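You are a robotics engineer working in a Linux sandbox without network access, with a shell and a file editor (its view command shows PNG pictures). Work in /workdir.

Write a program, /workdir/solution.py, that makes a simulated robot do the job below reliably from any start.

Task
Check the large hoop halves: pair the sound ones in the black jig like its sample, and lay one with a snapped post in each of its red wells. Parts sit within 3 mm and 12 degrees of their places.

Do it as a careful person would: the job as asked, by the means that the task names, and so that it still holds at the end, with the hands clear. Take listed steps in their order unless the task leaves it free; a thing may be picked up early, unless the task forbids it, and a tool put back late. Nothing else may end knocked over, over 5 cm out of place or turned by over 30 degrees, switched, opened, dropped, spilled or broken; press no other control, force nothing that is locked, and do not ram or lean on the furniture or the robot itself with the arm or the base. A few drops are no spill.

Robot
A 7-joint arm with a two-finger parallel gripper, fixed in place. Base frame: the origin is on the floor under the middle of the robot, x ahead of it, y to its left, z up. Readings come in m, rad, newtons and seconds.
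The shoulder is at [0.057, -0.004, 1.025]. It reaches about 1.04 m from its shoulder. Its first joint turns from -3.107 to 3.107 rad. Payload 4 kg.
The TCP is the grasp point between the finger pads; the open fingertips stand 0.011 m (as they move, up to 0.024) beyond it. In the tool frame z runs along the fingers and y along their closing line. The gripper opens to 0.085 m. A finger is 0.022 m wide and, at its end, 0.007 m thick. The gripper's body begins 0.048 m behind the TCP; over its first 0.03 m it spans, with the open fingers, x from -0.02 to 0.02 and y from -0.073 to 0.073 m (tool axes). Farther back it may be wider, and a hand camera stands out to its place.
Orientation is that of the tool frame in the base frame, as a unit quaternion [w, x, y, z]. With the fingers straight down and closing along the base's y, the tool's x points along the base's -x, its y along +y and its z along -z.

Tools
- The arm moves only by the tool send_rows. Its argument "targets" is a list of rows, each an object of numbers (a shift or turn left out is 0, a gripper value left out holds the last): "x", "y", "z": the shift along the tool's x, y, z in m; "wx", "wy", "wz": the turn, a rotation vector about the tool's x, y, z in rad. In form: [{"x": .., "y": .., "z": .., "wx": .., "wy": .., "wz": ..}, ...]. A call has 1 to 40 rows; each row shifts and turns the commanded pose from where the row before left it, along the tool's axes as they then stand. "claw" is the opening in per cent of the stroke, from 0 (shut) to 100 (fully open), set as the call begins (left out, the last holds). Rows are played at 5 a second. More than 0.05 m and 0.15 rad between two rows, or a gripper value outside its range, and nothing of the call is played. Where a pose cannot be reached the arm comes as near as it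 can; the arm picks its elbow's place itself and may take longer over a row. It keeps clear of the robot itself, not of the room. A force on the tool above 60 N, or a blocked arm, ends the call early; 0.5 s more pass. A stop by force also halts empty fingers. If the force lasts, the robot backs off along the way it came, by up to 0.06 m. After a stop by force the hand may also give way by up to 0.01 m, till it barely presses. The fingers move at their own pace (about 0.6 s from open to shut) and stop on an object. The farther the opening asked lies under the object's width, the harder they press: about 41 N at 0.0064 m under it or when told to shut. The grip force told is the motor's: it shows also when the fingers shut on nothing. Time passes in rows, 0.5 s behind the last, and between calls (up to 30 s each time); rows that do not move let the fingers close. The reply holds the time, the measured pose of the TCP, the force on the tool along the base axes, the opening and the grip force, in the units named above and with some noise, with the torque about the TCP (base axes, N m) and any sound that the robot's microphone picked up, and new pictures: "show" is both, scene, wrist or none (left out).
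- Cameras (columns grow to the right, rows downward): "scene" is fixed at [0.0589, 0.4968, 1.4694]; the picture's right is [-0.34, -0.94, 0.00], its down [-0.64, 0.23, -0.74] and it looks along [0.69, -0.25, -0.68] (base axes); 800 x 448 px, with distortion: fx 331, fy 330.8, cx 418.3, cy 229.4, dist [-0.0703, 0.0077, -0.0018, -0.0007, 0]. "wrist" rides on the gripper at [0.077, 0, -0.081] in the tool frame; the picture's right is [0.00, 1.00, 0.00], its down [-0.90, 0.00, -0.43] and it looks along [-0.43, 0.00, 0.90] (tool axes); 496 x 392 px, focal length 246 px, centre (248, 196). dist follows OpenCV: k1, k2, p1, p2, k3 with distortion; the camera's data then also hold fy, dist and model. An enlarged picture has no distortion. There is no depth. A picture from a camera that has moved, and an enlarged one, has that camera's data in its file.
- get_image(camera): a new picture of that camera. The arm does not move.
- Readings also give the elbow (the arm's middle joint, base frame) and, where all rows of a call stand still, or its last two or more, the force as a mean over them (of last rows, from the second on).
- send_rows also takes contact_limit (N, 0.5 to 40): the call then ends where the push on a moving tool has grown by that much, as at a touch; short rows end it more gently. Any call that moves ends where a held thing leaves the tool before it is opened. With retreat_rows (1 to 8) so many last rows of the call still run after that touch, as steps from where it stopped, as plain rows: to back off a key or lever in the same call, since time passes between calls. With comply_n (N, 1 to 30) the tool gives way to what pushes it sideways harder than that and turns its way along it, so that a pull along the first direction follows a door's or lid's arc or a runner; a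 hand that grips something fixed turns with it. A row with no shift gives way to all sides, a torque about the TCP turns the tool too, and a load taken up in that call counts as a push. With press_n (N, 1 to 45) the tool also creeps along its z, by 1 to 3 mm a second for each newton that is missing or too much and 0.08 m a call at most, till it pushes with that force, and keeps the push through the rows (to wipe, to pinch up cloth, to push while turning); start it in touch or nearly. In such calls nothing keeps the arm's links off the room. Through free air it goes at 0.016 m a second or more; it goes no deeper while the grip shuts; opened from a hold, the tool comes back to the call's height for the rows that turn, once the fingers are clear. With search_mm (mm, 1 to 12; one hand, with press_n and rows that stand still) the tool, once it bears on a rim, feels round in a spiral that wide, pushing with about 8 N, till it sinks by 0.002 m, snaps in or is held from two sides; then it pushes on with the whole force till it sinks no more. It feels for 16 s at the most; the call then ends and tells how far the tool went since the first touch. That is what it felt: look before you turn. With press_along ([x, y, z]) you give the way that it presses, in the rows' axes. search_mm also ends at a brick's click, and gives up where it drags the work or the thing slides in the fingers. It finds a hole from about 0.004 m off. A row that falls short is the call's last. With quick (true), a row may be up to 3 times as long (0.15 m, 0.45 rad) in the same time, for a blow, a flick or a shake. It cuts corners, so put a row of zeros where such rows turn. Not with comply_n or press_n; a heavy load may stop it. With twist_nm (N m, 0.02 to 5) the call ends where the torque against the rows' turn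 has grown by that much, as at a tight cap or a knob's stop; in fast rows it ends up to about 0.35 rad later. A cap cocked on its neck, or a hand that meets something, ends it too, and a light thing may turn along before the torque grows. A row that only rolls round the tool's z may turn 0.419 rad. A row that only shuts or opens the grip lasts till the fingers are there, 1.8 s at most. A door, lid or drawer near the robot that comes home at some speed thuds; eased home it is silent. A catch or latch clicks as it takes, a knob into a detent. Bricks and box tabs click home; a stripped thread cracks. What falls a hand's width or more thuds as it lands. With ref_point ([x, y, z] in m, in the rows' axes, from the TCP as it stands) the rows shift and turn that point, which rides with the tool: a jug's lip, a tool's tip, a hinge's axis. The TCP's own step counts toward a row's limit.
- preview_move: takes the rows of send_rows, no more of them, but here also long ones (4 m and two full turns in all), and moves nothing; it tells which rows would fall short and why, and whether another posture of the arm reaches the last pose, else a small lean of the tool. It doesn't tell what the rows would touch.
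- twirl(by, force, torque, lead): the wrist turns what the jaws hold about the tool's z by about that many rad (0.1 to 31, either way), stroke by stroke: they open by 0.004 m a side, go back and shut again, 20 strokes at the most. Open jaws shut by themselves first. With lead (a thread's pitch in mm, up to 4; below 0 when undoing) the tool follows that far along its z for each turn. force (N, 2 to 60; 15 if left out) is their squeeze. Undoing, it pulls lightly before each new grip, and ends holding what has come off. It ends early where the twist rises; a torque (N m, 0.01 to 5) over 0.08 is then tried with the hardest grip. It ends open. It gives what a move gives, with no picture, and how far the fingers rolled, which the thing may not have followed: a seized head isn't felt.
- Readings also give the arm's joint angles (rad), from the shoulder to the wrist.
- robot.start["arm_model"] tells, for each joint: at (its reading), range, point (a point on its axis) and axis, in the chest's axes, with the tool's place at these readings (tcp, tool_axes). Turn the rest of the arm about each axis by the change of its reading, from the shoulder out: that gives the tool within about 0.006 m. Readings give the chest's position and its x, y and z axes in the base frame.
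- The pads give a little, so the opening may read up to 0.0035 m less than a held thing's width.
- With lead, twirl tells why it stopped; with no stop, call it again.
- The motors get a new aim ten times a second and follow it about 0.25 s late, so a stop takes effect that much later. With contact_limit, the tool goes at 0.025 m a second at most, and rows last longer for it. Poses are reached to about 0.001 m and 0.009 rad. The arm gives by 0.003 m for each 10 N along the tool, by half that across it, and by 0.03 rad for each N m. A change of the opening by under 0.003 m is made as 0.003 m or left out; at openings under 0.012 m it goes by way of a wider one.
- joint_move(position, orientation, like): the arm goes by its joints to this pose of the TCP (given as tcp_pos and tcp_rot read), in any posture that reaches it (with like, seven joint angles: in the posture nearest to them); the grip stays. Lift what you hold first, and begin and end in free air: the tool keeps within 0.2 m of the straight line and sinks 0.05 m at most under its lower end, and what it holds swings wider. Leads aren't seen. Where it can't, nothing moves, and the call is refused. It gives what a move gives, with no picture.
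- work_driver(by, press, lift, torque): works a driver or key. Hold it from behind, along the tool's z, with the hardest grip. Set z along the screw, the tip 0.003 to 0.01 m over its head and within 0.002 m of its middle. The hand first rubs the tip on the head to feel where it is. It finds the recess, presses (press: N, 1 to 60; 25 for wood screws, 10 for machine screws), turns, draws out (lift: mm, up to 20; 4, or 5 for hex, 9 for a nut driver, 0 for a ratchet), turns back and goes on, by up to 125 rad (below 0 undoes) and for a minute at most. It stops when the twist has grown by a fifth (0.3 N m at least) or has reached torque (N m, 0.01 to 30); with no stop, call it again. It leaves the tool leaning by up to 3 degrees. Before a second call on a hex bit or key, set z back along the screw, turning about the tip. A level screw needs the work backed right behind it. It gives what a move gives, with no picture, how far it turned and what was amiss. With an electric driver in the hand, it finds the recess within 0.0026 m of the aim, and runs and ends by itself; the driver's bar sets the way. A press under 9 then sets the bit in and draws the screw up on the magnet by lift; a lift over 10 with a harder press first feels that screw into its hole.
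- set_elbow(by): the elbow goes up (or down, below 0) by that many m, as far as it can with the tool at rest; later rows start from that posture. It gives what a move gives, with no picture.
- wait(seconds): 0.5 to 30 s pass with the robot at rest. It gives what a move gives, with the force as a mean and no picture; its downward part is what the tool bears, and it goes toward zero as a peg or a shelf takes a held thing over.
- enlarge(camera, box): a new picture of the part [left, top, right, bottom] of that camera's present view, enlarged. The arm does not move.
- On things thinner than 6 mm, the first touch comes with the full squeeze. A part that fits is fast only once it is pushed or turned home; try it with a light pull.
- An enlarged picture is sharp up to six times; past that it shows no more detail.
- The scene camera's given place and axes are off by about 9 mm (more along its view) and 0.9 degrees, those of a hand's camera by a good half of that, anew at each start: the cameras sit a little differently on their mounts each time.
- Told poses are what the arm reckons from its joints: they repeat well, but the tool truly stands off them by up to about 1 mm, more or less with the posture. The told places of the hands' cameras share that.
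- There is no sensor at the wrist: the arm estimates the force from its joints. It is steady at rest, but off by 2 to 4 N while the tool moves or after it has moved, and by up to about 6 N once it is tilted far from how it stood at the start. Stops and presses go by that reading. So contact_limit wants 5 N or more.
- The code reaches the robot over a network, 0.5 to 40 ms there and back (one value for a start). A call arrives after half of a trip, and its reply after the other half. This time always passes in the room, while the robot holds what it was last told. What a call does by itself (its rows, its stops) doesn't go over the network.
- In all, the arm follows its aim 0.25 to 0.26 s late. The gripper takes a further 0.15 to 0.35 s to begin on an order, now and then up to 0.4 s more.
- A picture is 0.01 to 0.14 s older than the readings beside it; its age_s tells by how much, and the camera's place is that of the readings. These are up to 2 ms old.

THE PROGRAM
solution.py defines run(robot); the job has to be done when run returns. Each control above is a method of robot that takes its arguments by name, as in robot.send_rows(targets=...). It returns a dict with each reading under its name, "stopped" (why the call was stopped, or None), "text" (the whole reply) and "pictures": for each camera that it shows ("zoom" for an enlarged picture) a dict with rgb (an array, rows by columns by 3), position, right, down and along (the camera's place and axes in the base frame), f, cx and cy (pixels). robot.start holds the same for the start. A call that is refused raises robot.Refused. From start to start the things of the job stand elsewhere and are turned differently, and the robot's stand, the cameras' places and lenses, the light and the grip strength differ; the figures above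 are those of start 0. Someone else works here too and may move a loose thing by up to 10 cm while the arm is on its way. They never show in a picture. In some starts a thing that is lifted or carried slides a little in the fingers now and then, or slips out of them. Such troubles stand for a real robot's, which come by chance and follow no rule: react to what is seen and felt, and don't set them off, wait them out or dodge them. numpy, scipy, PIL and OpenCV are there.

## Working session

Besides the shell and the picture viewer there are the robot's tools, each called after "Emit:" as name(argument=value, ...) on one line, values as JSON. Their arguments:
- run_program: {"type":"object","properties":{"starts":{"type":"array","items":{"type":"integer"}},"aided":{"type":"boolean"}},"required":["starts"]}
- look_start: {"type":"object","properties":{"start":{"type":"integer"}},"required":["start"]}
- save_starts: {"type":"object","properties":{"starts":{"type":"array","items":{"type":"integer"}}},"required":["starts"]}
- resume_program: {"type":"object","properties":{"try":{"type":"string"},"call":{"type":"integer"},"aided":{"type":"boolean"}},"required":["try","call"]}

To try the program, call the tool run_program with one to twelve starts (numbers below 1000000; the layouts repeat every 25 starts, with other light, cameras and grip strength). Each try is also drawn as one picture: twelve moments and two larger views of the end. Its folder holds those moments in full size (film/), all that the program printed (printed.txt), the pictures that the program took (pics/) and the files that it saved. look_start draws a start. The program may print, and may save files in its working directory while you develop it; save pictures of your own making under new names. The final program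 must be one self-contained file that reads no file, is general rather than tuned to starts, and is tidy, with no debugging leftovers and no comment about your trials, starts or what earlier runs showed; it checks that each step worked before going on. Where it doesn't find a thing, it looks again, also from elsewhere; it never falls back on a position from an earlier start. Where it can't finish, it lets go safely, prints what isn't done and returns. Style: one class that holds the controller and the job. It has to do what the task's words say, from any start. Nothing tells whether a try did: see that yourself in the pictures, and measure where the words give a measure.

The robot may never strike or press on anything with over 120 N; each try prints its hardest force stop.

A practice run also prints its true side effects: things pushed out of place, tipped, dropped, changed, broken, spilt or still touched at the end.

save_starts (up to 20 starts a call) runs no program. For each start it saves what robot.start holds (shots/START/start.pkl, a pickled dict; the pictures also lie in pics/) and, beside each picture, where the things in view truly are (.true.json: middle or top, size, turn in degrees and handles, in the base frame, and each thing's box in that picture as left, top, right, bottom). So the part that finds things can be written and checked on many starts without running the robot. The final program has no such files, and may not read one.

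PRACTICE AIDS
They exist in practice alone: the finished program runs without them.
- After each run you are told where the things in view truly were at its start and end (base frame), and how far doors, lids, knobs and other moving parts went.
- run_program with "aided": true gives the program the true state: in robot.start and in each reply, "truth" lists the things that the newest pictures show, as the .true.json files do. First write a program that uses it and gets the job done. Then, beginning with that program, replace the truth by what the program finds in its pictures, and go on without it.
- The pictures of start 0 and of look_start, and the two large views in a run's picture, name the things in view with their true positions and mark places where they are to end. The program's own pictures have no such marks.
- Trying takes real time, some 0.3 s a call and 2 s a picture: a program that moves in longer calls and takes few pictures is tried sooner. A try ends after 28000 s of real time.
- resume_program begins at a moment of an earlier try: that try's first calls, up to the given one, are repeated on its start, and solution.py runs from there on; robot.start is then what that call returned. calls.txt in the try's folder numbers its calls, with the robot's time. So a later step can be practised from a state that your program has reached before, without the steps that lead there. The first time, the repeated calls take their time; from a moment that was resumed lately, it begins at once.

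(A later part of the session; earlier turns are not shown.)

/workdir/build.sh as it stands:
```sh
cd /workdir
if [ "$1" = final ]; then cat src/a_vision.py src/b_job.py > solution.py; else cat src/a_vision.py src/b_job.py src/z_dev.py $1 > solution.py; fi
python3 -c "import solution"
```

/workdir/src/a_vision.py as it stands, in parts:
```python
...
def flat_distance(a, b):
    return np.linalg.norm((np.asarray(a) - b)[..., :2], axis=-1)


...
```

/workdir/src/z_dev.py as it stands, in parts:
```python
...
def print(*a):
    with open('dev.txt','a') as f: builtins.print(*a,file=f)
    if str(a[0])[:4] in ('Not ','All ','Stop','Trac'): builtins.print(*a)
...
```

```bash
cd /workdir && sed -n 1,520p src/b_job.py
```

```text
# ---------------------------------------------------------------- the hand

def hand_rot(heading, tilt=0.0, roll=0.0):
    """The hand with its camera towards the heading and its fingers tilted that way."""
    return about_z(heading) @ FINGERS_DOWN @ turn([0, tilt, 0]) @ turn([roll, 0, 0])


def hand_angles(rot):
    return Rotation.from_matrix(rot @ FINGERS_DOWN).as_euler("ZYX") * [1, -1, 1]


def row_between(start, end):
    shift = to_local(start, to_world(end, -TIP * UP)) + TIP * UP
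    spin = Rotation.from_matrix(start.rot.T @ end.rot).as_rotvec()
    return dict(zip(("x", "y", "z", "wx", "wy", "wz"), np.r_[shift, spin].tolist()))


def make_grip(point, heading, tilt, opening, shut, cost):
    """A grip at a point given in mm; tilted, the pads' lower corner is at that point."""
    rot = hand_rot(np.radians(heading), tilt)
    return Grip(np.array(point) * MM + PAD * np.sign(tilt) * rot[:, 0], rot, opening * MM, shut * MM, cost)


def grips_for(half):
    """Ways to hold a half, in its frame.

    Those at no cost suit its next step: into the jig, or a quarter turn towards lying flat.
    The others serve to fetch a half that lies far off, hemmed in or awkwardly turned.
    """
    side = SIDE[half.kind]
    if half.lie == "standing":
        x, y, _ = to_local(half, middle(half)) / MM
        yield make_grip((x - 6, y, 7.5), 180, 0, 40, 22, 0)
        for heading, tilt in itertools.product((0, 90, 180, 270), (0, 0.55, 0.8)):
            jaws = (24, 0) if heading % 180 else (42, 20)
            yield make_grip((x, y, 3.5), heading, tilt, *jaws, 1 + tilt + jaws[1] / 100)
        return
    (x, y), heading, shut = {-1: ((-6.0, -1.2), 14, 22.7), 1: ((3.3, -1.4), -14, 25.6)}[side]
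    upturned = half.lie == "upturned"
    if upturned:
        shut = 22.7
        yield make_grip((4.5 * side, y, 2), heading + 90 - 90 * side, STEEP, 38, shut, 0)
    aside = about_z(np.radians(heading))[:, 0] * (8.3 if side > 0 else 0)    # clears the post half
    for flip in (0, 180):
        yield make_grip(aside + (x, y, 3), heading + flip, 0, 38, shut, 1.0 * upturned)
        yield make_grip((10.5 * side, -2, 3), 80 * side + flip, 0, 19, 2, 1.5)
        for tilt in (0.55, 0.8):
            yield make_grip((x, y, 2), heading + flip, tilt, 38, shut, 1 + tilt)
            for angle in (45, 70, 95, 120):
                point = 13 * radial(side, np.radians(angle)) + 2.3 * UP
                yield make_grip(point, side * angle + flip, tilt, 19, 0, 2 + tilt)


def finger_hull(opening):
    """Points on the outside of the fingers and their links, in the hand's frame."""
    levels = [(0, 11, 0), (0, 11, 4), (0, 11, 7.5), (10, 11, 14), (25, 11, 17),
              (42, 14, 24), (58, 20, 32), (75, 20, 40)]
    return np.array([(along * wide * MM, side * (opening / 2 + thick * MM), -back * MM)
                     for back, wide, thick in levels
                     for along in np.linspace(-1, 1, 7) for side in (-1, 1)])


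class HoopSorter:
    """The arm's controller and the job."""

    def __init__(self, robot):
        self.robot = robot
        self.reply = robot.start
        self.aim = self.start_hand = self.hand()
        model = robot.start["arm_model"]
        shoulder, elbow, wrist = np.array(model["point"])[[1, 3, 5]]
        self.shoulder = shoulder + robot.start["chest position"]
        self.arm_length = np.linalg.norm(elbow - shoulder) + np.linalg.norm(wrist - elbow)
        self.hand_length = np.linalg.norm(model["tcp"] - wrist) + TIP
        self.mount = np.zeros(6)
        self.jig = None
        self.loose = []       # halves that are still to be placed
        self.seated = {}      # by index into PLACES: the half as it sits, in the jig's frame
        self.grip = None      # the grip in use
        self.spot = None      # a pose of the hand at which the held half can be let go
        self.held = None      # the half in the fingers, in the hand's frame
        self.misses = []      # grips that failed
        self.mishaps = []     # where the hand was when something went wrong
        self.jig_fresh = True     # the jig has been located since the last half went in

    # ------------------------------------------------------------ moving

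    def hand(self):
        rot = Rotation.from_quat(np.roll(self.reply["tcp_rot"], -1)).as_matrix()
        return Frame(self.reply["tcp_pos"] + TIP * rot[:, 2], rot)

    def angles(self, pose):
        """Heading, tilt and roll, with the heading counted so that the last joint can follow."""
        angles = hand_angles(pose.rot)
        outward = bearing(pose.pos - self.shoulder)
        angles[0] = outward + wrap(angles[0] - outward)
        return angles

    def stretch(self, pose):
        """The way from the shoulder to the wrist at this pose of the hand."""
        return to_world(pose, -self.hand_length * UP) - self.shoulder

    def reaches(self, pose):
        return 0.3 < np.linalg.norm(self.stretch(pose)) < self.arm_length - 17 * MM

    def drawn_in(self, pose):
        """The pose, drawn in level as far as it takes to keep the elbow bent."""
        stretch = self.stretch(pose)
        room = np.sqrt((self.arm_length - 7 * MM) ** 2 - stretch[2] ** 2)
        excess = max(0.0, 1 - room / flat_distance(stretch, 0))
        return Frame(pose.pos - excess * stretch * [1, 1, 0], pose.rot)

    def move(self, *goals, opening=None, step=0.045, rest=4, trust=0.4, **options):
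        """Take the hand through these poses; False if the move ended early.

        The arm creeps on for a moment after a move, so rest still rows end it.
        The commanded pose isn't told, so it is tracked, and drawn towards the readings by trust.
        """
        path = [self.aim]
        for goal in goals:
            start, angles = path[-1], self.angles(path[-1])
            shift, swing = goal.pos - start.pos, self.angles(goal) - angles
            count = int(max(np.linalg.norm(shift) / step, abs(swing).sum() / 0.14)) + 1
            path += [self.drawn_in(Frame(start.pos + k * shift, hand_rot(*(angles + k * swing))))
                     for k in np.arange(1, count + 1) / count]
        path += [path[-1]] * rest
        if opening is not None:
            options["claw"] = 100 * opening / STROKE
        for first in range(0, len(path) - 1, 40):
            part = path[first:first + 41]
            self.reply = self.robot.send_rows(targets=list(map(row_between, part, part[1:])), **options)
            if self.reply["stopped"] or "out of reach" in self.reply["text"]:
                self.aim = self.hand()
                return False
        aim, hand = path[-1], self.hand()
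        slack = Rotation.from_matrix(hand.rot @ aim.rot.T).as_rotvec()
        self.aim = Frame(aim.pos + trust * (hand.pos - aim.pos), turn(trust * slack) @ aim.rot)
        return True

    def above(self, pose, height):
        """The pose, raised if need be to this height over the table."""
        return raised(pose, max(0.0, self.jig.pos[2] + height - pose.pos[2]))

    def swing_to(self, pose):
        """Go to a pose in free air by the joints, with the elbow up and the wrist unwound."""
        like = [bearing(pose.pos - self.shoulder), 0.5, 0, 1.5, 0, 0.8, 0]
        self.reply = self.robot.joint_move(
            position=to_world(pose, -TIP * UP).tolist(), like=like,
            orientation=np.roll(Rotation.from_matrix(pose.rot).as_quat(), 1).tolist())
        self.aim = self.hand()

    def travel(self, pose, **options):
        """Take the empty hand to a pose, over everything that stands near the jig."""
        pose = self.above(pose, CLEAR_HEIGHT)
        if not self.move(self.above(self.aim, CLEAR_HEIGHT), pose, **options):
            self.swing_to(self.drawn_in(pose))
            if not self.move(pose, **options):
                raise RuntimeError("the arm doesn't get where it is sent")

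    def settle(self, pose, across):
        """Bring the hand closely onto a pose, most closely along the direction across.

        The joints stick on tiny corrections, so each new approach starts a little higher.
        """
        self.move(pose)
        for _ in range(10):
            miss = self.hand().pos - pose.pos
            if abs(miss @ across) < 0.25 * MM and np.linalg.norm(miss) < 0.7 * MM:
                break
            target = pose._replace(pos=pose.pos - 0.3 * miss)
            if not self.move(raised(target, 2 * MM), target, trust=0.2):
                break

    # ------------------------------------------------------------ looking

    def viewpoint(self, point, distant=False):
        """A pose from which the camera looks down on a point, clear of the fingers."""
        sight = np.array([-0.06, 0, 0.24] if distant else [0.03, 0, 0.115])
        for tilt in np.arange(0.4 if distant else 0.0, 0.85, 0.1):
            rot = hand_rot(bearing(point - self.shoulder), tilt)
            pose = Frame(point - rot @ sight, rot)
            if np.linalg.norm(self.stretch(pose)) < self.arm_length - 25 * MM:
                break
        return pose

    def view(self):
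        return make_view(self.reply["pictures"]["wrist"], self.mount)

    def zoom(self, point, size):
        """An enlarged view of a square of this size round a point."""
        camera = relative(self.start_hand, make_view(self.robot.start["pictures"]["wrist"], self.mount))
        camera = placed(self.hand(), camera)
        shape = np.array(camera.rgb.shape[1::-1])
        half = shape / 2 * np.clip(size / pixel_size(camera, point) / shape[1], 1 / 6, 1)
        centre = np.clip(project(camera, point), half, shape - half)
        box = np.round(np.r_[centre - half, centre + half]).astype(int).tolist()
        return make_view(self.robot.enlarge(camera="wrist", box=box)["pictures"]["zoom"], self.mount)

    def search_jig(self):
        """Look along the table until the jig shows."""
        ahead = bearing(self.start_hand.pos - self.shoulder) / 2
        for distance, aside in itertools.product((0.52, 0.62), (0, 0.45, -0.45, 0.9, -0.9)):
            heading = ahead + aside
            spot = self.shoulder + about_z(heading) @ [distance, 0, 0]
            self.swing_to(Frame(np.r_[spot[:2], self.start_hand.pos[2]], hand_rot(heading, 0.44)))
            self.move(opening=0, show="wrist")
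            jig = find_jig(self.view())
            if jig is not None:
                return jig
        raise RuntimeError("the jig is nowhere in sight")

    def calibrate(self):
        """Measure the camera's mount and the jig's place on the stops, seen from all sides."""
        pictures = [self.reply["pictures"]["wrist"]]
        for along, height, heading, tilt in (
                (-0.02, 0.14, 0, 0.44), (-0.02, 0.12, -1.6, 0), (-0.08, 0.07, -1.6, 0.6),
                (0.02, 0.06, -1.6, -0.2), (0.06, 0.1, 0, 0), (-0.11, 0.1, 0, 0),
                (-0.06, 0.06, 1.6, -0.2), (0.03, 0.07, 1.6, 0.6), (0.02, 0.06, 1.6, 0)):
            self.move(Frame(to_world(self.jig, [along, -0.02, height]),
                            hand_rot(yaw_of(self.jig) + np.pi / 2 + heading, tilt)),
                      opening=STROKE, show="wrist")
            pictures.append(self.reply["pictures"]["wrist"])
            self.mount, self.jig, misses = fit_mount(pictures, self.mount, self.jig)
        return len(misses) >= 70 and misses.std() < 0.5 * MM

    def locate_jig(self):
        """Look down on the jig, and follow it if it has slid or been moved."""
        table = self.jig.pos[2]
        for aside in (0, 0.04, -0.04):
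            self.travel(self.viewpoint(to_world(self.jig, [aside, -0.02, 0.02])), show="wrist")
            jig = track_jig(self.view(), table)
            if jig is not None:
                self.jig, self.jig_fresh = jig, True
                return
            self.search_jig()
            self.jig = track_jig(self.view(), table) or self.jig
        raise RuntimeError("the jig's stops can't be made out")

    def check_seats(self, indices):
        """Look closely at one nest or well, and strike off the halves that don't sit in it."""
        view = self.zoom(to_world(self.jig, PLACES[indices[0]].pos + 4 * MM * UP), 0.05)
        jig, white = align_nests(view, self.jig) or self.jig, whiteness(view)
        sound = True
        for index in indices:
            half = relative(jig, fit_half(view, white, placed(jig, self.seated.pop(index))))
            sound = sound and half.score > 0.55 and fits_place(half, PLACES[index])
            if sound:
                self.seated[index] = half
        return sound

    def seated_with(self, index):
        """The seated halves of the nest or well that this place belongs to."""
        return [other for other in sorted(self.seated)
                if flat_distance(PLACES[other].pos, PLACES[index].pos) < MM]

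    def inspect_jig(self):
        """Check all placed halves from two opposite sides, which shows one that lies high."""
        self.locate_jig()
        for heading, backwards in ((np.pi, False), (0, True)):
            firsts = {self.seated_with(index)[0] for index in self.seated}
            for index in sorted(firsts, key=lambda index: PLACES[index].pos[0], reverse=backwards):
                self.move(placed(self.jig, Frame(PLACES[index].pos + 0.04 * UP, hand_rot(heading))),
                          opening=50 * MM, rest=2)
                self.check_seats(self.seated_with(index))

    def in_place(self):
        return [placed(self.jig, half) for half in SAMPLE + list(self.seated.values())]

    def is_new(self, point, gap):
        return all(flat_distance(point, middle(half)) > gap for half in self.in_place() + self.loose)

    def read(self, point, size, reach):
        """The flat half near a point of the table or the jig, or None; and the view of it."""
        stray = np.all(abs(to_local(self.jig, point)[:2]) < PLATE + 5 * MM)
        point = np.r_[point[:2], self.jig.pos[2] + HEIGHT / 2 + stray * (FLOOR + RIM) / 2]
        view = self.zoom(point, size)
        novel = unexplained(view, self.jig, self.in_place())
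        return read_half(view, novel, point, reach, stray), view

    def look_at(self, listed):
        """A listed half as it is seen from close by, or None; and the view of it."""
        point = np.r_[middle(listed)[:2], self.jig.pos[2]]
        self.travel(self.viewpoint(point + HEIGHT / 2 * UP), opening=38 * MM, rest=2)
        half, view = self.read(point, 2 * SURROUNDINGS, 6 * MM)
        if half is not None:
            return half._replace(lie="upturned") if listed.lie == "upturned" else half, view
        for lump in spot_lumps(view, unexplained(view, self.jig, self.in_place()), point, 0.05):
            if listed.lie == "standing" and flat_distance(middle(lump), point) < 10 * MM:
                swing = about_z(np.pi * (lump.rot[:, 0] @ listed.rot[:, 0] < 0))
                return placed(Frame(middle(lump) - swing @ middle(lump), swing), lump), view
        return None, view

    def sweep(self, depth, spacing):
        """Look along the jig from high up and list the new halves; returns other bright lumps."""
        lumps = []
        for along in spacing * np.arange(-2, 3):
            self.travel(self.viewpoint(to_world(self.jig, [along, depth, 0]), distant=True),
                        opening=0, rest=1, show="wrist")
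            view, centre = self.view(), to_world(self.jig, [along, depth + 0.08, 0])
            novel = unexplained(view, self.jig, self.in_place())
            lumps += spot_lumps(view, novel, centre, 0.2)
            for point in spot_arcs(view, novel, centre, 0.26):
                half = self.is_new(point, 11 * MM) and self.read(point, 0.07, 8 * MM)[0]
                if half and self.is_new(middle(half), 5 * MM):
                    self.loose.append(half)
        return lumps

    def check_lumps(self, lumps):
        """While a half is missing, look closely at the lumps near where something went wrong."""
        def distance(lump):
            return min((flat_distance(middle(lump), spot) for spot in self.mishaps), default=np.inf)

        lumps = sorted((lump for lump in lumps if distance(lump) < 0.16), key=distance)
        while lumps and len(self.loose) < len(self.open_places()):
            point = middle(lumps[0])
            half = self.is_new(point, 8 * MM) and self.look_at(lumps[0])[0]
            if half and self.is_new(middle(half), 5 * MM):
                self.loose.append(half)
            lumps = [lump for lump in lumps if flat_distance(middle(lump), point) > 8 * MM]

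    def check_kinds(self):
        """Look closely at a kind that is over: an upturned half passes for the other hand."""
        def surplus():
            return Counter(half.kind for half in self.loose) - wanted

        wanted = Counter(PLACES[index].kind for index in self.open_places())
        if any(half.lie != "flat" or on_jig(self.jig, half) for half in self.loose):
            return
        for kind in surplus():
            looks = [self.look_at(half) for half in self.loose if half.kind == kind]
            looks = [(underside_shows(view, half), half) for half, view in looks if half]
            self.loose = [half for half in self.loose if half.kind != kind]
            for _, half in sorted(looks, key=lambda look: look[0]):
                self.loose.append(half)
                if half.kind == kind != "post" and kind in surplus():
                    self.loose[-1] = half._replace(lie="upturned")

    def survey(self):
        """Find and check every half that doesn't yet sit in its place."""
        self.loose = []
        for depth, spacing in ((-0.06, 0.15), (-0.15, 0.2), (0.03, 0.12)):
            self.check_lumps(self.sweep(depth, spacing))
            self.check_kinds()
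            if len(self.loose) >= len(self.open_places()):
                break

    # ------------------------------------------------------------ handling

    def choose_grip(self, half, view):
        """The best grip on a half that the arm reaches and the fingers have room for."""
        low, bulky = clearance_maps(view, half, self.jig)
        stray = on_jig(self.jig, half)
        level = Frame(np.r_[half.pos[:2], self.jig.pos[2] + stray * (FLOOR + 0.3 * MM)],
                      about_z(yaw_of(half)))

        def cost(grip):
            hull = to_world(grip, finger_hull(grip.opening))
            cells = ((hull - middle(half))[:, 1::-1].T + SURROUNDINGS) / MM
            heights = hull[:, 2] - level.pos[2]
            gap = min(map_coordinates(low, cells[:, heights < HEIGHT + MM], order=1, cval=1).min(),
                      map_coordinates(bulky, cells[:, heights < 0.066], order=1, cval=1).min())
            heading, tilt, _ = self.angles(grip)
            twist = abs(heading - bearing(grip.pos - self.shoulder))
            failures = sum(flat_distance(grip.pos, miss.pos) < 4 * MM
                           and abs(grip.rot - miss.rot).max() < 0.2 for miss in self.misses)
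            return (grip.cost + 0.1 * twist + 10 * (twist > 2.5 - min(tilt, 0.55)) + 2 * failures
                    + 2 * np.sqrt(max(0, 1.5 - gap / MM)))

        grips = [placed(level, grip) for grip in grips_for(half)]
        grip = min(filter(self.reaches, grips), key=cost, default=None)
        return grip._replace(cost=1) if grip and stray else grip

    def holding(self):
        """Whether a half is between the fingers, and squarely so if it is bound for the jig."""
        square = self.held.lie == "flat" and not self.grip.cost
        least, most = (4.6 * MM, 32 * MM) if square else (1.5 * MM, self.grip.opening - MM)
        return (self.reply["finger_force"] > 4
                and self.grip.shut + least < self.reply["gripper_width"] < most)

    def pick(self, half, grip):
        """Take a half off the table or the jig; False if it isn't in the fingers afterwards."""
        self.travel(grip, opening=grip.opening, rest=1)
        if not self.move(raised(grip, HOVER), contact_limit=TOUCH):
            return False
        if half.lie != "standing" and not on_jig(self.jig, half):
            view = self.zoom(middle(half), 0.055)
            white = whiteness(view)
            seen = fit_half(view, white, half)
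            if seen.score < 0.5 or (not grip.cost and kind_of(view, white, seen) != half.kind):
                return False
            grip, half = placed(seen, relative(half, grip)), seen
        arrived = self.move(grip, contact_limit=TOUCH)
        miss = self.hand().pos - grip.pos
        if not arrived:
            if not grip.cost or miss[2] > 4 * MM:
                return False
            self.move(raised(self.aim, 0.8 * MM))
        elif abs(miss[2]) > 0.6 * MM or np.linalg.norm(miss) > 1.5 * MM:
            self.move(raised(grip, 2 * MM), grip, contact_limit=TOUCH)
        self.move(opening=grip.shut, rest=2, trust=0)
        hand = self.hand()
        centred = half._replace(pos=half.pos - to_local(hand, grip.pos)[1] * hand.rot[:, 1])
        self.grip, self.held = grip, relative(hand, centred)
        if not self.holding():
            self.release()
        return self.held is not None

    def release(self):
        """Open the fingers where they are and draw them up."""
        self.move(opening=self.grip.opening - MM, rest=2, trust=0)
        self.held = None
        self.move(raised(self.aim, HOVER))

    def carry(self, pose, **options):
        """Bring the held half over a pose of the hand; False if it is lost on the way."""
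        height = CARRY_HEIGHT + (10 * MM if self.grip.cost else 0)
        arrived = self.move(self.above(self.aim, height), self.above(pose, height), pose, **options)
        if not self.holding():
            self.release()
        return arrived and self.held is not None

    def lay_down(self):
        """Set the held half down on its spot of the table; None if there is none to set down."""
        if self.held is not None:
            self.carry(raised(self.spot, 12 * MM), rest=1)
        if self.held is None:
            return None
        self.move(raised(self.spot, 0.7 * MM), rest=2, contact_limit=TOUCH)
        half = placed(self.hand(), self.held)
        self.release()
        return half

    def free_spot(self, near):
        """A point of bare table, well within the upright hand's reach."""
        spots = to_world(self.jig, [(x, y, 0) for x in np.arange(-0.3, 0.31, 0.02)
                                    for y in np.arange(-0.15, 0, 0.02)
                                    if abs(x) > 0.19 or y < -0.11])
        taken = [middle(half) for half in self.loose] + [near]
        for _ in range(8):
            room = flat_distance(spots[:, None], np.array(taken)).min(1)
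            merit = (20 * np.minimum(room, 0.06) - 0.5 * flat_distance(spots, near)
                     - 2 * abs(flat_distance(spots, self.shoulder) - 0.6))
            spot = spots[merit.argmax()]
            self.travel(self.viewpoint(spot), rest=1)
            if is_bare(self.zoom(spot, 0.1), spot, 0.038):
                return spot
            taken.append(spot)
        raise RuntimeError("there is no free spot on the table")

    def landing(self, half, grip):
        """The pose of the hand that leaves a half on a free spot, better fit for its next step."""
        spot = self.free_spot(grip.pos)
        heading, tilt, _ = self.angles(grip)
        outward = bearing(grip.pos - self.shoulder)
        twist, facing = heading - outward, wrap(yaw_of(half) - outward)
        height = grip.pos[2] - spot[2] - FLOOR * on_jig(self.jig, half)
        if not grip.cost:
            twist, (tilt, height) = np.copysign(1.4, twist), QUARTER_TURNS[half.lie]
        elif half.lie != "flat":
            twist = np.clip(twist + np.copysign(np.pi / 2, facing) - facing, -1.7, 1.7)
        return Frame(spot + height * UP, hand_rot(bearing(spot - self.shoulder) + twist, tilt))

    def entry(self, index):
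        """The pose in which a half has the most room to go into its place, in the jig's frame."""
        place = PLACES[index]
        if place.kind == "post":
            return place._replace(pos=place.pos + [0, 0.35 * MM, 0.7 * MM], rot=about_z(-0.015))
        if place.kind == "broken":
            return raised(place, 2.3 * MM)
        post = self.seated[index - 1]
        x, y, _ = (post.pos - place.pos) / MM
        offset = np.array([np.clip(x / 2 - 0.1, -0.4, 0.3), np.clip(y - 0.3, -0.7, 0.4), 1.0]) * MM
        return place._replace(pos=place.pos + offset,
                              rot=about_z(np.clip(wrap(yaw_of(post)) + 0.025, -0.03, 0.07)))

    def hand_for(self, half):
        """The upright pose of the hand that brings the held half to this pose."""
        rot = hand_rot(hand_angles(half.rot @ self.held.rot.T)[0])
        return Frame(half.pos - rot @ self.held.pos, rot)

    def check_held(self, view):
        """Measure the half in the fingers; False if it no longer lies as it was taken."""
        expected = placed(self.hand(), self.held)
        seen = fit_half(view, whiteness(view), expected)
        shift, swing = middle(seen) - middle(expected), wrap(yaw_of(seen) - yaw_of(expected))
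        if seen.score < 0.45 or np.linalg.norm(shift) > 1.2 * MM or abs(swing) > 0.07:
            return False
        blend = seen._replace(pos=0.75 * seen.pos + 0.25 * expected.pos,
                              rot=about_z(0.75 * swing) @ expected.rot)
        self.held = relative(self.hand(), blend)
        return True

    def insert(self, entry):
        """Lower the held half to this pose; False if it keeps meeting something."""
        for x, y, yaw in ((0, 0, 0), (0, 0, 0), (0.4, 0, 0), (-0.4, 0, 0),
                          (0, 0.4, 0.02), (0, -0.4, -0.02)):
            pose = self.hand_for(placed(entry, Frame(np.array([x, y, 0]) * MM, about_z(yaw))))
            self.settle(raised(pose, 4.3 * MM), self.jig.rot[:, 0])
            if not self.holding():
                return False
            self.move(pose, step=2.5 * MM, rest=2, trust=0)
            if self.hand().pos[2] - pose.pos[2] < 1.1 * MM:
                return True
        return False

    def put(self, index):
        """Bring the held half to its place; False unless it is then seen to sit there."""
        entry = self.entry(index)
        if not self.carry(raised(self.hand_for(placed(self.jig, entry)), 10 * MM)):
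            return False
        view = self.zoom(middle(placed(self.hand(), self.held)), 0.045)
        jig = align_nests(view, self.jig)
        if jig is None and entry.kind != "broken" and not self.jig_fresh:
            return False
        if not (self.check_held(view) and self.insert(placed(jig or self.jig, entry))):
            return False
        self.release()
        self.seated[index], self.jig_fresh = PLACES[index], False
```

```bash
cd /workdir && sed -n 520,1200p src/b_job.py
```

```text
        self.seated[index], self.jig_fresh = PLACES[index], False
        return self.check_seats(self.seated_with(index))

    # ------------------------------------------------------------ the job

    def open_places(self):
        return [index for index in range(len(PLACES)) if index not in self.seated]

    def next_task(self, in_order=True):
        """The next half to move and its place, which is None if it has to be laid right first."""
        def effort(half):
            gaps = [flat_distance(middle(half), middle(other))
                    for other in self.loose if other is not half]
            return flat_distance(half.pos, self.shoulder) - 5 * min(gaps + [0.06])

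        def failures(task):
            return sum(flat_distance(middle(task[0]), miss.pos) < 0.02 for miss in self.misses) // 3

        strays = [half for half in self.loose if on_jig(self.jig, half)]
        others = sorted((half for half in self.loose if not on_jig(self.jig, half)), key=effort)
        tasks = [(half, None) for half in sorted(strays, key=lambda half: half.kind != "catch")]
        tasks += [(half, None) for half in others if half.lie != "flat"]
        pairing = any(PLACES[index].kind != "broken" for index in self.open_places())
        for index in self.open_places():
            place = placed(self.jig, PLACES[index])
            ready = {"post": True, "catch": index - 1 in self.seated,
                     "broken": not (pairing and in_order)}[place.kind]
            if ready and all(flat_distance(middle(half), place.pos) > 0.04 for half in strays):
                tasks += [(half, index) for half in others
                          if (half.kind, half.lie) == (place.kind, "flat")]
        return min(tasks, key=failures, default=None)

    def handle(self, listed, index):
        """Put a half in its place, or first lay it so that it can be gripped well.

        False if things may no longer lie as they are listed.
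        """
        self.loose = [half for half in self.loose if half is not listed]
        half, view = self.look_at(listed)
        grip = half and self.choose_grip(half, view)
        if grip is None or half.lie != listed.lie:
            return False
        ready = half.lie == "flat" and not grip.cost
        if ready and (index is None or half.kind != PLACES[index].kind):
            self.loose.append(half)
            return True
        self.spot = grip if ready else self.landing(half, grip)
        if not self.pick(half, grip):
            self.misses.append(grip)
            return False
        if ready and self.put(index):
            return True
        laid = self.lay_down()
        if laid is None or ready or on_jig(self.jig, half):
            return False
        if not grip.cost:
            if half.lie == "standing":
                return False
            ahead = about_z(self.angles(self.spot)[0])
            laid = standing_half(np.r_[middle(laid)[:2], self.jig.pos[2]], ahead)
        self.loose.append(laid)
        return True

    def work(self):
        for _ in range(3):
            self.jig = self.search_jig()
            if self.calibrate():
                break
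        else:
            raise RuntimeError("the jig can't be measured well enough")
        most, fruitless = 0, 0
        while self.open_places() and fruitless < 12:
            self.survey()
            task = self.next_task() or self.next_task(in_order=False)
            fruitless += 1 if task else 6
            for _ in range(3 * len(PLACES)):
                if task is None:
                    break
                if not self.handle(*task):
                    self.mishaps.append(self.hand().pos)
                    break
                task = self.next_task()
            self.inspect_jig()
            if len(self.seated) > most:
                most, fruitless = len(self.seated), 0

    def withdraw(self):
        """Set down what is still held, and take the hand up and away from the work."""
        if self.jig is not None:
            self.lay_down()
            self.move(self.above(self.aim, 2 * CLEAR_HEIGHT))

    def run(self):
        for step in (self.work, self.withdraw):
            try:
                step()
            except (RuntimeError, ValueError, self.robot.Refused) as trouble:
                print("Stopped:", trouble)
        missing = Counter(PLACES[index].kind for index in self.open_places())
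        for kind, count in missing.items():
            print(f"Not done: {count} of the {kind} halves not in place.")
        if not missing:
            print("All halves are in place.")


def run(robot):
    HoopSorter(robot).run()
```

```bash
cd /workdir && cat src/z_dev.py; echo ------; cat src/x2.py; echo -----; cat src/x3.py; echo ------; cat ev.sh; echo -----; cat lg.py; ls; ls runs 2>/dev/null | tail -20
```

```text
# ---- development logging
import pickle, traceback, inspect, builtins
def print(*a):
    with open('dev.txt','a') as f: builtins.print(*a,file=f)
    if str(a[0])[:4] in ('Not ','All ','Stop','Trac'): builtins.print(*a)
FEEL=False
class Tap:
    def __init__(s, robot):
        s.r=robot; s.start=robot.start; s.Refused=robot.Refused; s.n=0; s.truth=None; s.log=[]; s.job=None; s.t=0
    def __getattr__(s, name):
        def call(**kw):
            r=getattr(s.r,name)(**kw); s.n+=1; s.t=r.get('t',s.t)
            if r.get('pictures'):
                s.truth=r.get('truth')
                st=[f.function for f in inspect.stack(0)[1:12] if f.function[0] not in '<_' and f.function not in ('w','move','travel','zoom','run','work','handle')]
                for k,p in r['pictures'].items():
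                    p=dict(p);p['rgb']=cv2.imencode('.png',np.asarray(p['rgb']))[1]
                    s.log.append(dict(n=s.n,cam=k,pic=p,stack=st,mount=s.job.mount,jig=s.job.jig and tuple(s.job.jig),truth=s.truth,held=s.job.held and tuple(s.job.held),hand=tuple(s.job.hand()),point=getattr(s.job,'zp',None),seated={k:tuple(v) for k,v in s.job.seated.items()}))
            ls=[l for l in r['text'].split('\n') if any(w in l for w in ('stop','reach','sound','heard','short'))and 'stops so far' not in l]
            if ls: print('   !!',s.n,name,ls,r.get('tcp_pos'),r.get('gripper_width'),r.get('joint angles'))
            return r
        return call
def fh(h):
    return 'None' if not h else f'{h.kind if h.lie=="flat" else h.lie.upper()+h.kind[0]} {(middle(h)*1000).round(1)} yaw {np.degrees(wrap(yaw_of(h))):.1f} sc {h.score:.2f}'
class Dev(HoopSorter):
    def p(s,*a): print(f'[{s.robot.n} {s.robot.t:.0f}]',*a)
    def tr(s,P):
        T=[t for t in s.robot.truth or [] if 'half' in t['name']]
        if not T: return ''
        t=min(T,key=lambda t:np.linalg.norm(t['centre']-P))
        return f"| T {t['name'][:6]} {t['centre']} {t['yaw']} {t['tilt']}" if flat_distance(t['centre'],P)<.02 else '| T none'
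    def zoom(s,point,size):
        s.zp=point; s.zv=super().zoom(point,size); return s.zv
    def calibrate(s):
        r=super().calibrate(); s.p('calib',r,s.mount,s.jig.pos,np.degrees(yaw_of(s.jig)).round(2))
        if FEEL:
            for k,hd in ((5,np.pi),(2,0)):
                P=placed(s.jig,Frame(NESTS[k]+(RIM-FLOOR)*UP,hand_rot(hd)))
                s.move(raised(P,.03),opening=.03); s.move(raised(P,.003)); s.move(raised(P,-.002),step=.001,trust=0)
                s.p('!! feel',((s.hand().pos-P.pos)*1000).round(1),s.reply['wrist_force']); s.move(raised(P,.03))
        return r
    def survey(s):
        s.quiet=True; super().survey(); s.quiet=False
        s.p('SURVEY',dict(Counter(('J' if on_jig(s.jig,h) else '')+(h.kind if h.lie=='flat' else h.lie) for h in s.loose)),'open',[PLACES[i].kind[0] for i in s.open_places()],sorted(round(float(h.score),2) for h in s.loose)[:4])
    def inspect_jig(s):
        b=set(s.seated); super().inspect_jig(); s.p('INSPECT lost',b-set(s.seated),s.jig.pos)
    def read(s,point,size,reach):
        h,v=super().read(point,size,reach)
        if not getattr(s,'quiet',0) or (h and h.score<.8): s.p(' read',fh(h),s.tr(point))
        return h,v
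    def look_at(s,l):
        h,v=super().look_at(l)
        if l.lie!='flat' or on_jig(s.jig,l) or getattr(s,'quiet',0): s.p(' LOOK',l.lie,fh(h),h and h.lie!='standing' and round(underside_shows(v,h),2),s.tr(middle(l)))
        return h,v
    def choose_grip(s,h,v):
        g=super().choose_grip(h,v)
        if not g or g.cost: s.p(' GRIP',g and (g.cost,s.angles(g).round(2),g.opening),'r',flat_distance(h.pos,s.shoulder).round(3))
        return g
    def pick(s,h,g):
        r=super().pick(h,g); s.p(' pick' if r else ' PICKFAIL',s.reply['gripper_width'],s.reply['finger_force'],'z',((s.hand().pos[2]-s.jig.pos[2])*1000).round(1)); return r
    def release(s):
        if not s.holding(): s.p(' RELEASE-EMPTY',s.reply['gripper_width'],s.reply['finger_force'],s.hand().pos)
        super().release()
    def move(s,*g,**k):
        h=s.hand(); r=super().move(*g,**k)
        if not g and s.held is not None: s.p(' drift',((s.hand().pos-h.pos)@s.jig.rot*1000).round(2),np.degrees(s.angles(h)[0]).round())
        return r
    def locate_jig(s):
        j=s.jig; super().locate_jig(); t=s.jig
        s.p(' jig' if flat_distance(t.pos,j.pos)<.001 else ' JIGMOVED',((t.pos-j.pos)*1000).round(2),np.degrees(wrap(yaw_of(t)-yaw_of(j))).round(2),len(match_stops(s.view(),s.jig,.005)[0]))
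    def check_held(s,v):
        e=placed(s.hand(),s.held); r=super().check_held(v);f=fit_half(v,whiteness(v),e);a=align_nests(v,s.jig)
        s.p(' held' if r else ' HELDFAIL',((middle(f)-middle(e))@s.hand().rot*1000).round(2)[:2],np.degrees(wrap(yaw_of(f)-yaw_of(e))).round(1),round(f.score,2),s.reply['gripper_width'],'align',a and (to_local(s.jig,a.pos)[:2]*1000).round(2),(middle(e)[2]*1000).round(1),s.tr(middle(e)))
        return r
    def settle(s,*a):
        s.ns+=1; return super().settle(*a)
    def insert(s,e):
        s.ns=0;n=s.robot.n; r=super().insert(e); h=relative(e,placed(s.hand(),s.held))
        s.p(' insert' if r and s.ns==1 else ' INSERT',r,s.ns,s.robot.n-n,(h.pos*1000).round(2),np.degrees(wrap(yaw_of(h))).round(1),s.reply['wrist_force']); return r
    def check_seats(s,ii):
        b=dict(s.seated); r=super().check_seats(ii); v=s.zv; a=align_nests(v,s.jig); j=a or s.jig
        for i in ii:
            h=relative(j,fit_half(v,whiteness(v),placed(j,b[i])))
            out, thick = wall(SIDE[h.kind], np.linspace(0, 1, 15));radii = flat_distance(to_world(h, out * RING), PLACES[i].pos)[:, None]
            ov = max((radii + thick - GROOVE).max(), (BOSS - radii + thick).max())
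            s.p(' sits' if i in s.seated else ' SITSFAIL',i,((h.pos-PLACES[i].pos)*1000).round(2)[:2],np.degrees(wrap(yaw_of(h))).round(1),'sc',round(h.score,2),'ov',round(ov*1000,2),'al',a and (to_local(s.jig,a.pos)[:2]*1000).round(2),s.tr(middle(placed(s.jig,h))))
        return r
    def handle(s,h,i):
        s.p('HANDLE',i,fh(h)); r=super().handle(h,i)
        if not r: s.p('SETBACK')
        return r
def run(robot):
    np.set_printoptions(suppress=True,linewidth=200,precision=4)
    tap=Tap(robot); job=tap.job=Dev(tap)
    try: job.run()
    except Exception: print(traceback.format_exc())
    pickle.dump(tap.log,open('log.pkl','wb'))
------

class Dev(Dev):
    rng=None; drops=0
    def carry(s,pose,**k):
        s.rng=s.rng or np.random.default_rng(int(abs(s.mount[0])*1e9))
        if not s.grip.cost and inspect.stack(0)[1].function=='put' and s.drops<6 and s.rng.random()<.4:
            a,b=s.above(s.aim,CARRY_HEIGHT),s.above(pose,CARRY_HEIGHT)
            while True:
                u=min(1,s.rng.random()*1.1); P=a.pos+u*(b.pos-a.pos)
                if np.all(abs(to_local(s.jig,P)[:2])<PLATE+.012): break
            s.move(a,Frame(P,hand_rot(*(s.angles(a)+u*(s.angles(b)-s.angles(a))))),rest=1)
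            s.move(b,opening=.04,rest=1); s.move(opening=s.grip.shut,rest=1); s.drops+=1
            s.travel(s.viewpoint(P)); s.zoom(P-.02*UP,.09)
            T=[t for t in s.robot.truth if 'half' in t['name'] and flat_distance(t['centre'],P)<.05 and not(abs(t['centre'][2]-.77)<.0005 and t['tilt']<2 and abs(wrap(np.radians(t['yaw'])-yaw_of(s.jig)))<.1)]
            s.p('!! DROP',s.held.kind,(to_local(s.jig,P)*1000).round(),[(t['name'][:4],t['centre'],t['yaw'],t['tilt']) for t in T])
            s.release(); return False
        return super().carry(pose,**k)
-----

FEEL=True
class Dev(Dev):
    def work(s):
        s.jig=s.search_jig(); s.calibrate(); s.survey()
        for kind in ('catch','post','broken'):
            h=min((h for h in s.loose if h.kind==kind and h.lie=='flat' and h.score>0),key=lambda h:flat_distance(h.pos,s.shoulder))
            s.loose=[x for x in s.loose if x is not h]+[h._replace(lie='upturned')]
            for _ in range(7):
                if not s.handle(s.loose[-1],None): break
            P=s.hand().pos
            s.travel(s.viewpoint(np.r_[P[:2],s.jig.pos[2]])); h,v=s.read(P,.14,.02)
            s.p('!! RESULT',kind,fh(h),[(t['name'][:4],t['tilt']) for t in s.robot.truth if flat_distance(t['centre'],P)<.03])
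            if h: s.look_at(h); s.zoom(middle(h),.06); s.loose.append(h._replace(score=0))
------
for d in /workdir/runs/$(printf %03d $1)_start${2:-*}; do echo "== $d"; f=$d/dev.txt; [ -f $f ] || f=$d/printed.txt; grep -E 'calib|SURVEY|GRIP|LOOK|FAIL|INSERT|EMPTY|JIGMOVED|!!|lost \{|Trace|Error|Stopped|Not done|All halves' $f | sed -E "s/open \[[^]]*\]//" | cut -c1-${W:-190} | head -n ${N:-22}; done
-----
import pickle,sys,glob
import numpy as np,cv2
exec(open('/workdir/src/a_vision.py').read()+open('/workdir/src/b_job.py').read())
from mont import mont
np.set_printoptions(suppress=True,linewidth=200,precision=3)
def load(run):
    run,_,st=str(run).partition(':')
    L=pickle.load(open(glob.glob(f'/workdir/runs/{int(run):03d}_start{st or "*"}/log.pkl')[0],'rb'))
    for e in L:
        e['pic']['rgb']=cv2.imdecode(e['pic']['rgb'],1);e['view']=make_view(e['pic'],e['mount'])
        e['jig']=e['jig'] and Frame(*e['jig']);e['hand']=Frame(*e['hand']);e['held']=e['held'] and Half(*e['held'])
    return L
def overlay(v,h,k=1):
    im=cv2.resize(v.rgb,None,fx=k,fy=k,interpolation=cv2.INTER_CUBIC).copy()
    if h is None: return im
    P,N=outline(SIDE[h.kind]);W=to_world(h,P)
    e,f=bright_edges(v,whiteness(v),W,N@h.rot.T,.0005+1.5*pixel_size(v,h.pos))
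    for a,b,ok in zip(project(v,W),project(v,e),f):
        cv2.circle(im,tuple(int(x) for x in np.round((a+.5)*k-.5)),2,(255,0,0) if ok else (255,255,0),-1)
        if ok: cv2.circle(im,tuple(int(x) for x in np.round((b+.5)*k-.5)),1,(0,0,255),-1)
    cv2.putText(im,f'{h.kind} {h.score:.2f}',(5,40),0,.6,(255,255,0),2)
    return im
def lab(im,e):
    im=im.copy();cv2.putText(im,f"{e['n']} {' '.join(e['stack'][:4])}",(5,18),0,.5,(255,255,0),1);return im
if __name__=='__main__':
    L=load(sys.argv[1]);ims=[]
    for e in L:
        if any(str(e['n'])==a or a in e['stack'] or ('-' in a and int(a.split('-')[0])<=e['n']<=int(a.split('-')[1])) for a in sys.argv[2:]): ims.append(lab(e['view'].rgb,e))
    mont(ims[:16],3 if len(ims)<=9 else 4,'/tmp/m.png')
an.py
build.sh
cal0.py
dbg.py
ev.sh
explore_base.py
geo.py
geo2.py
keep_v1.py
lay.py
lg.py
mont.py
pics
runs
shots
solution.py
src
src_v1
src_v2
st.py
st2.py
start0
t1.py
t10.py
t11.py
t12.py
t13.py
t2.py
t3.py
t4.py
t5.py
t6.py
t7.py
t8.py
t9.py
010_start5
010_start6
010_start7
010_start8
011_start4
012_start4
013_start10
013_start11
013_start12
013_start13
013_start14
013_start15
013_start16
013_start17
013_start18
013_start19
013_start9
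014_start10
014_start14
014_start6
```

View /workdir/start0/pics/000_scene.png

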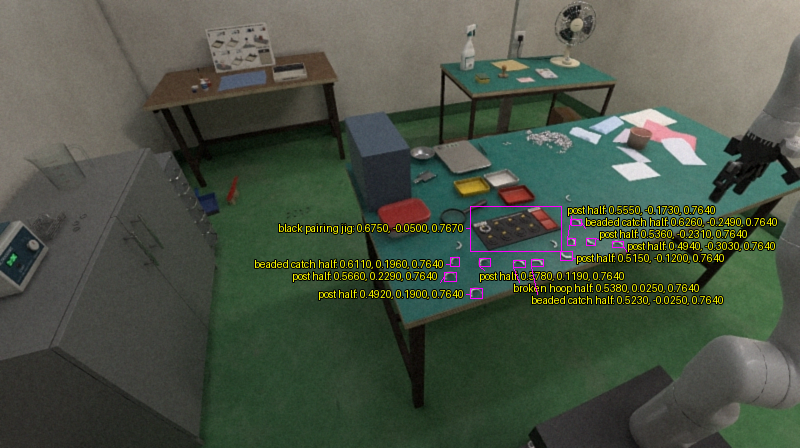

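```bash
cd /workdir && grep -v drift runs/014_start6/dev.txt | cut -c1-200 | head -70; python3 lg.py 14:6 60-90
```

```text
[11 37] calib True [-0.0028 -0.0039  0.014   0.0143  0.0074  0.0073] [0.7239 0.0004 0.7601] -89.86
[14 43] !! feel [ 0.  -0.3 -0.3] [1.5, 2.2, 4.5]
[18 55] !! feel [ 0.5  0.3 -0.4] [0.0, -0.5, 3.8]
[40 78] SURVEY {'catch': 7, 'post': 7, 'broken': 2} open ['p', 'c', 'p', 'c', 'p', 'c', 'p', 'c', 'p', 'c', 'p', 'c', 'p', 'c', 'b', 'b'] [0.89, 0.89, 0.93, 0.96]
[40 78] HANDLE None UPTURNEDc [568.5 -50.9 763.9] yaw 143.4 sc 1.00
[42 82]  read catch [567.8 -50.6 763.9] yaw 143.8 sc 1.00 | T beaded [0.569, -0.052, 0.764] 143.0 0
[42 82]  LOOK upturned UPTURNEDc [567.8 -50.6 763.9] yaw 143.8 sc 1.00 0 | T beaded [0.569, -0.052, 0.764] 143.0 0
[42 82]  GRIP (1.5, array([ 0.77, -0.  ,  0.  ]), 0.019) r 0.517
[49 94]  pick 0.0108 26.9 z 2.6
[53 102] HANDLE None UPTURNEDc [ 614.3 -143.4  764.7] yaw 76.3 sc 0.98
[55 104]  read catch [ 613.6 -143.5  763.9] yaw 74.2 sc 1.00 | T beaded [0.614, -0.145, 0.764] 74.0 0
[55 104]  LOOK upturned UPTURNEDc [ 613.6 -143.5  763.9] yaw 74.2 sc 1.00 0 | T beaded [0.614, -0.145, 0.764] 74.0 0
[62 116]  pick 0.0312 26.9 z 10.9
[66 124] HANDLE None STANDINGc [611.3 -87.2 763.9] yaw 72.5 sc 0.00
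[68 128]  read None | T beaded [0.615, -0.086, 0.769] 163.0 90
[68 128]  LOOK standing STANDINGc [613.4 -85.8 763.9] yaw 73.6 sc 0.00 False | T beaded [0.615, -0.086, 0.769] 163.0 90
[74 142]  RELEASE-EMPTY 0.0219 0.1 [ 0.6114 -0.0921  0.7671]
[76 145]  PICKFAIL 0.0393 0.0 z 27.0
[76 145] SETBACK
[78 149]  read None | T beaded [0.609, -0.085, 0.769] 163.0 90
[78 149] !! RESULT catch None [('bead', 90)]
[78 149] HANDLE None UPTURNEDp [565.1   2.  763.9] yaw -25.7 sc 0.99
[80 151]  read post [564.4   2.4 763.9] yaw -25.6 sc 0.93 | T post h [0.568, 0.002, 0.764] -26.0 0
[80 151]  LOOK upturned UPTURNEDp [564.4   2.4 763.9] yaw -25.6 sc 0.93 0 | T post h [0.568, 0.002, 0.764] -26.0 0
[80 151]  GRIP (1.0, array([-0.2, -0. ,  0. ]), 0.038) r 0.514
[87 164]  pick 0.0285 19.2 z 3.2
[91 171] HANDLE None UPTURNEDp [612.5 220.4 764.5] yaw -67.9 sc 0.94
[93 174]  read post [612.  220.3 763.9] yaw -69.2 sc 0.94 | T post h [0.616, 0.219, 0.764] -69.0 0
[93 174]  LOOK upturned UPTURNEDp [612.  220.3 763.9] yaw -69.2 sc 0.94 0 | T post h [0.616, 0.219, 0.764] -69.0 0
[100 188]  RELEASE-EMPTY 0.0225 0.0 [0.6109 0.2227 0.7709]
[102 191]  PICKFAIL 0.0372 0.0 z 30.9
[102 191] SETBACK
[104 197]  read post [606.9 222.9 763.9] yaw -81.9 sc 0.94 | T post h [0.61, 0.221, 0.764] -82.0 0
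[104 197] !! RESULT post post [606.9 222.9 763.9] yaw -81.9 sc 0.94 [('post', 0)]
[106 198]  read post [606.6 222.9 763.9] yaw -82.0 sc 0.91 | T post h [0.61, 0.221, 0.764] -82.0 0
[107 198] HANDLE None UPTURNEDb [619.3   5.7 763.9] yaw 75.0 sc 1.00
[109 201]  read broken [618.8   6.  763.9] yaw 75.1 sc 1.00 | T broken [0.62, 0.007, 0.764] 75.0 0
[109 201]  LOOK upturned UPTURNEDb [618.8   6.  763.9] yaw 75.1 sc 1.00 0 | T broken [0.62, 0.007, 0.764] 75.0 0
[120 219]  RELEASE-EMPTY 0.0225 0.1 [0.619  0.0026 0.771 ]
[122 222]  PICKFAIL 0.0372 0.1 z 31.0
[122 222] SETBACK
[124 228]  read broken [622.3   2.7 763.9] yaw 74.1 sc 1.00 | T broken [0.624, 0.003, 0.764] 74.0 0
[124 228] !! RESULT broken broken [622.3   2.7 763.9] yaw 74.1 sc 1.00 [('brok', 0)]
[126 229]  read broken [622.1   2.7 763.9] yaw 74.2 sc 0.99 | T broken [0.624, 0.003, 0.764] 74.0 0
Not done: 7 of the post halves not in place.
Not done: 7 of the catch halves not in place.
Not done: 2 of the broken halves not in place.
```

View /tmp/m.png

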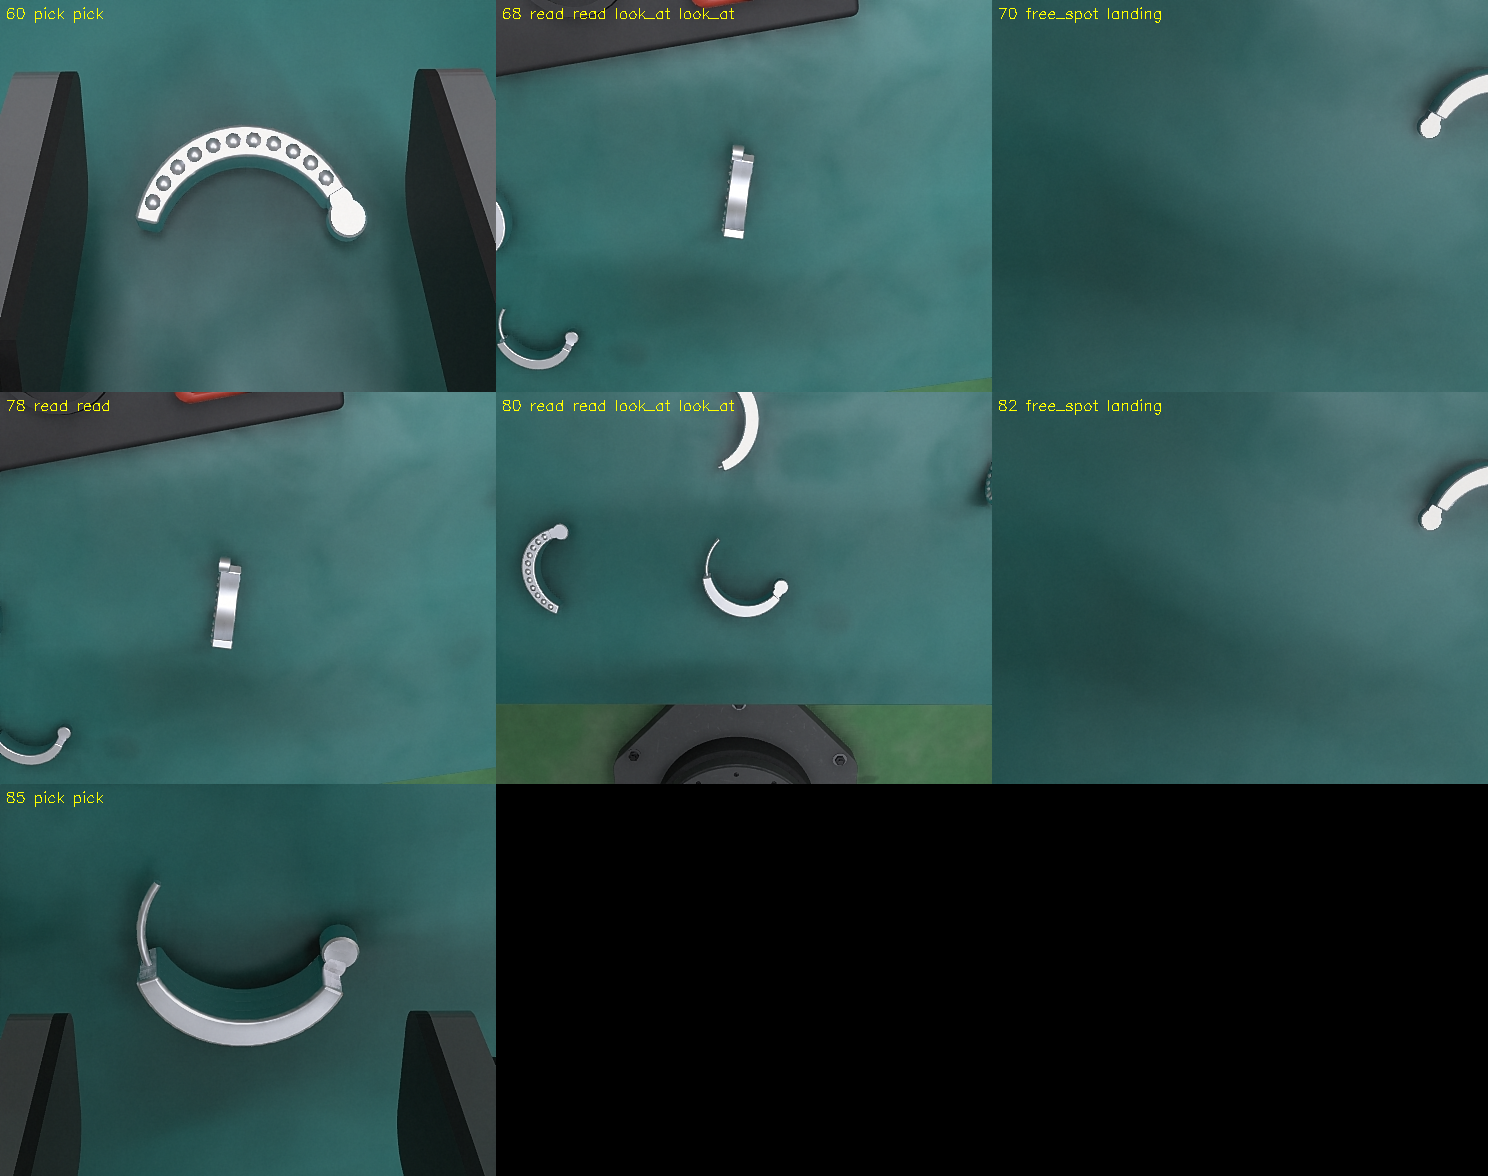

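```bash
cd /workdir && sed -n 66,80p runs/014_start6/calls.txt | cut -c1-220; cat src/x1.py; ls runs/014_start6
```

```text
66 123.8 s send_rows
67 127.9 s send_rows
68 128.0 s enlarge
69 130.7 s send_rows
70 130.7 s enlarge
71 135.1 s send_rows
72 138.5 s send_rows
73 140.6 s send_rows
74 142.1 s send_rows
75 143.5 s send_rows
76 145.0 s send_rows
77 149.3 s send_rows
78 149.4 s enlarge
79 151.4 s send_rows
80 151.5 s enlarge

class Dev(Dev):
    def work(s):
        s.search_jig(); s.calibrate()
        rng=np.random.default_rng(0)
        for k in range(10):
            s.move(Frame(to_world(s.jig,[rng.uniform(-.2,.2),rng.uniform(-.15,0),.06]),hand_rot(rng.uniform(-1.8,1.8))),opening=.038)
            goal=s.viewpoint(to_world(s.jig,[0,-.02,0])) if k%2 else Frame(to_world(s.jig,[-.02,-.02,.06]),hand_rot(rng.choice([-1.5,1.5])))
            s.move(goal,show='wrist')
            for i in range(5):
                t=track_jig(s.view(),s.jig);h=s.hand()
                s.p(k,i,s.reply['pictures']['wrist']['age_s'],((t.pos-s.jig.pos)/MM).round(2)[:2],((h.pos-goal.pos)/MM).round(1),(Rotation.from_matrix(h.rot@goal.rot.T).as_rotvec()*1000).round(1))
                s.reply=s.robot.wait(seconds=.5); s.reply['pictures']=s.robot.get_image(camera='wrist')['pictures']
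calls.txt
dev.txt
film
film.png
log.pkl
pics
printed.txt
solution.py
```

```bash
cd /workdir && cat > src/x4.py <<'EOF'

def run(robot):
    np.set_printoptions(suppress=True,linewidth=200,precision=4)
    r=robot.send_rows(targets=[{}],show='wrist')
    ims=[]
    for o in (None,36,33,30,27,24,21,40):
        if o: r=robot.send_rows(targets=[{}]*2,claw=o/.853)
        z=robot.enlarge(camera='wrist',box=[168,170,328,296])
        ims.append(z['pictures']['zoom']['rgb'])
        builtins.print(o,r['tcp_pos'],r['tcp_rot'],r['gripper_width'],r['finger_force'],[(t['centre'],t['yaw'],t['tilt']) for t in z['truth'] if flat_distance(t['centre'],r['tcp_pos'])<.03])
    cv2.imwrite('seq.png',np.vstack([np.hstack(ims[:4]),np.hstack(ims[4:])])[...,::-1])
EOF
sh build.sh src/x4.py
```

```text
(no output)
```

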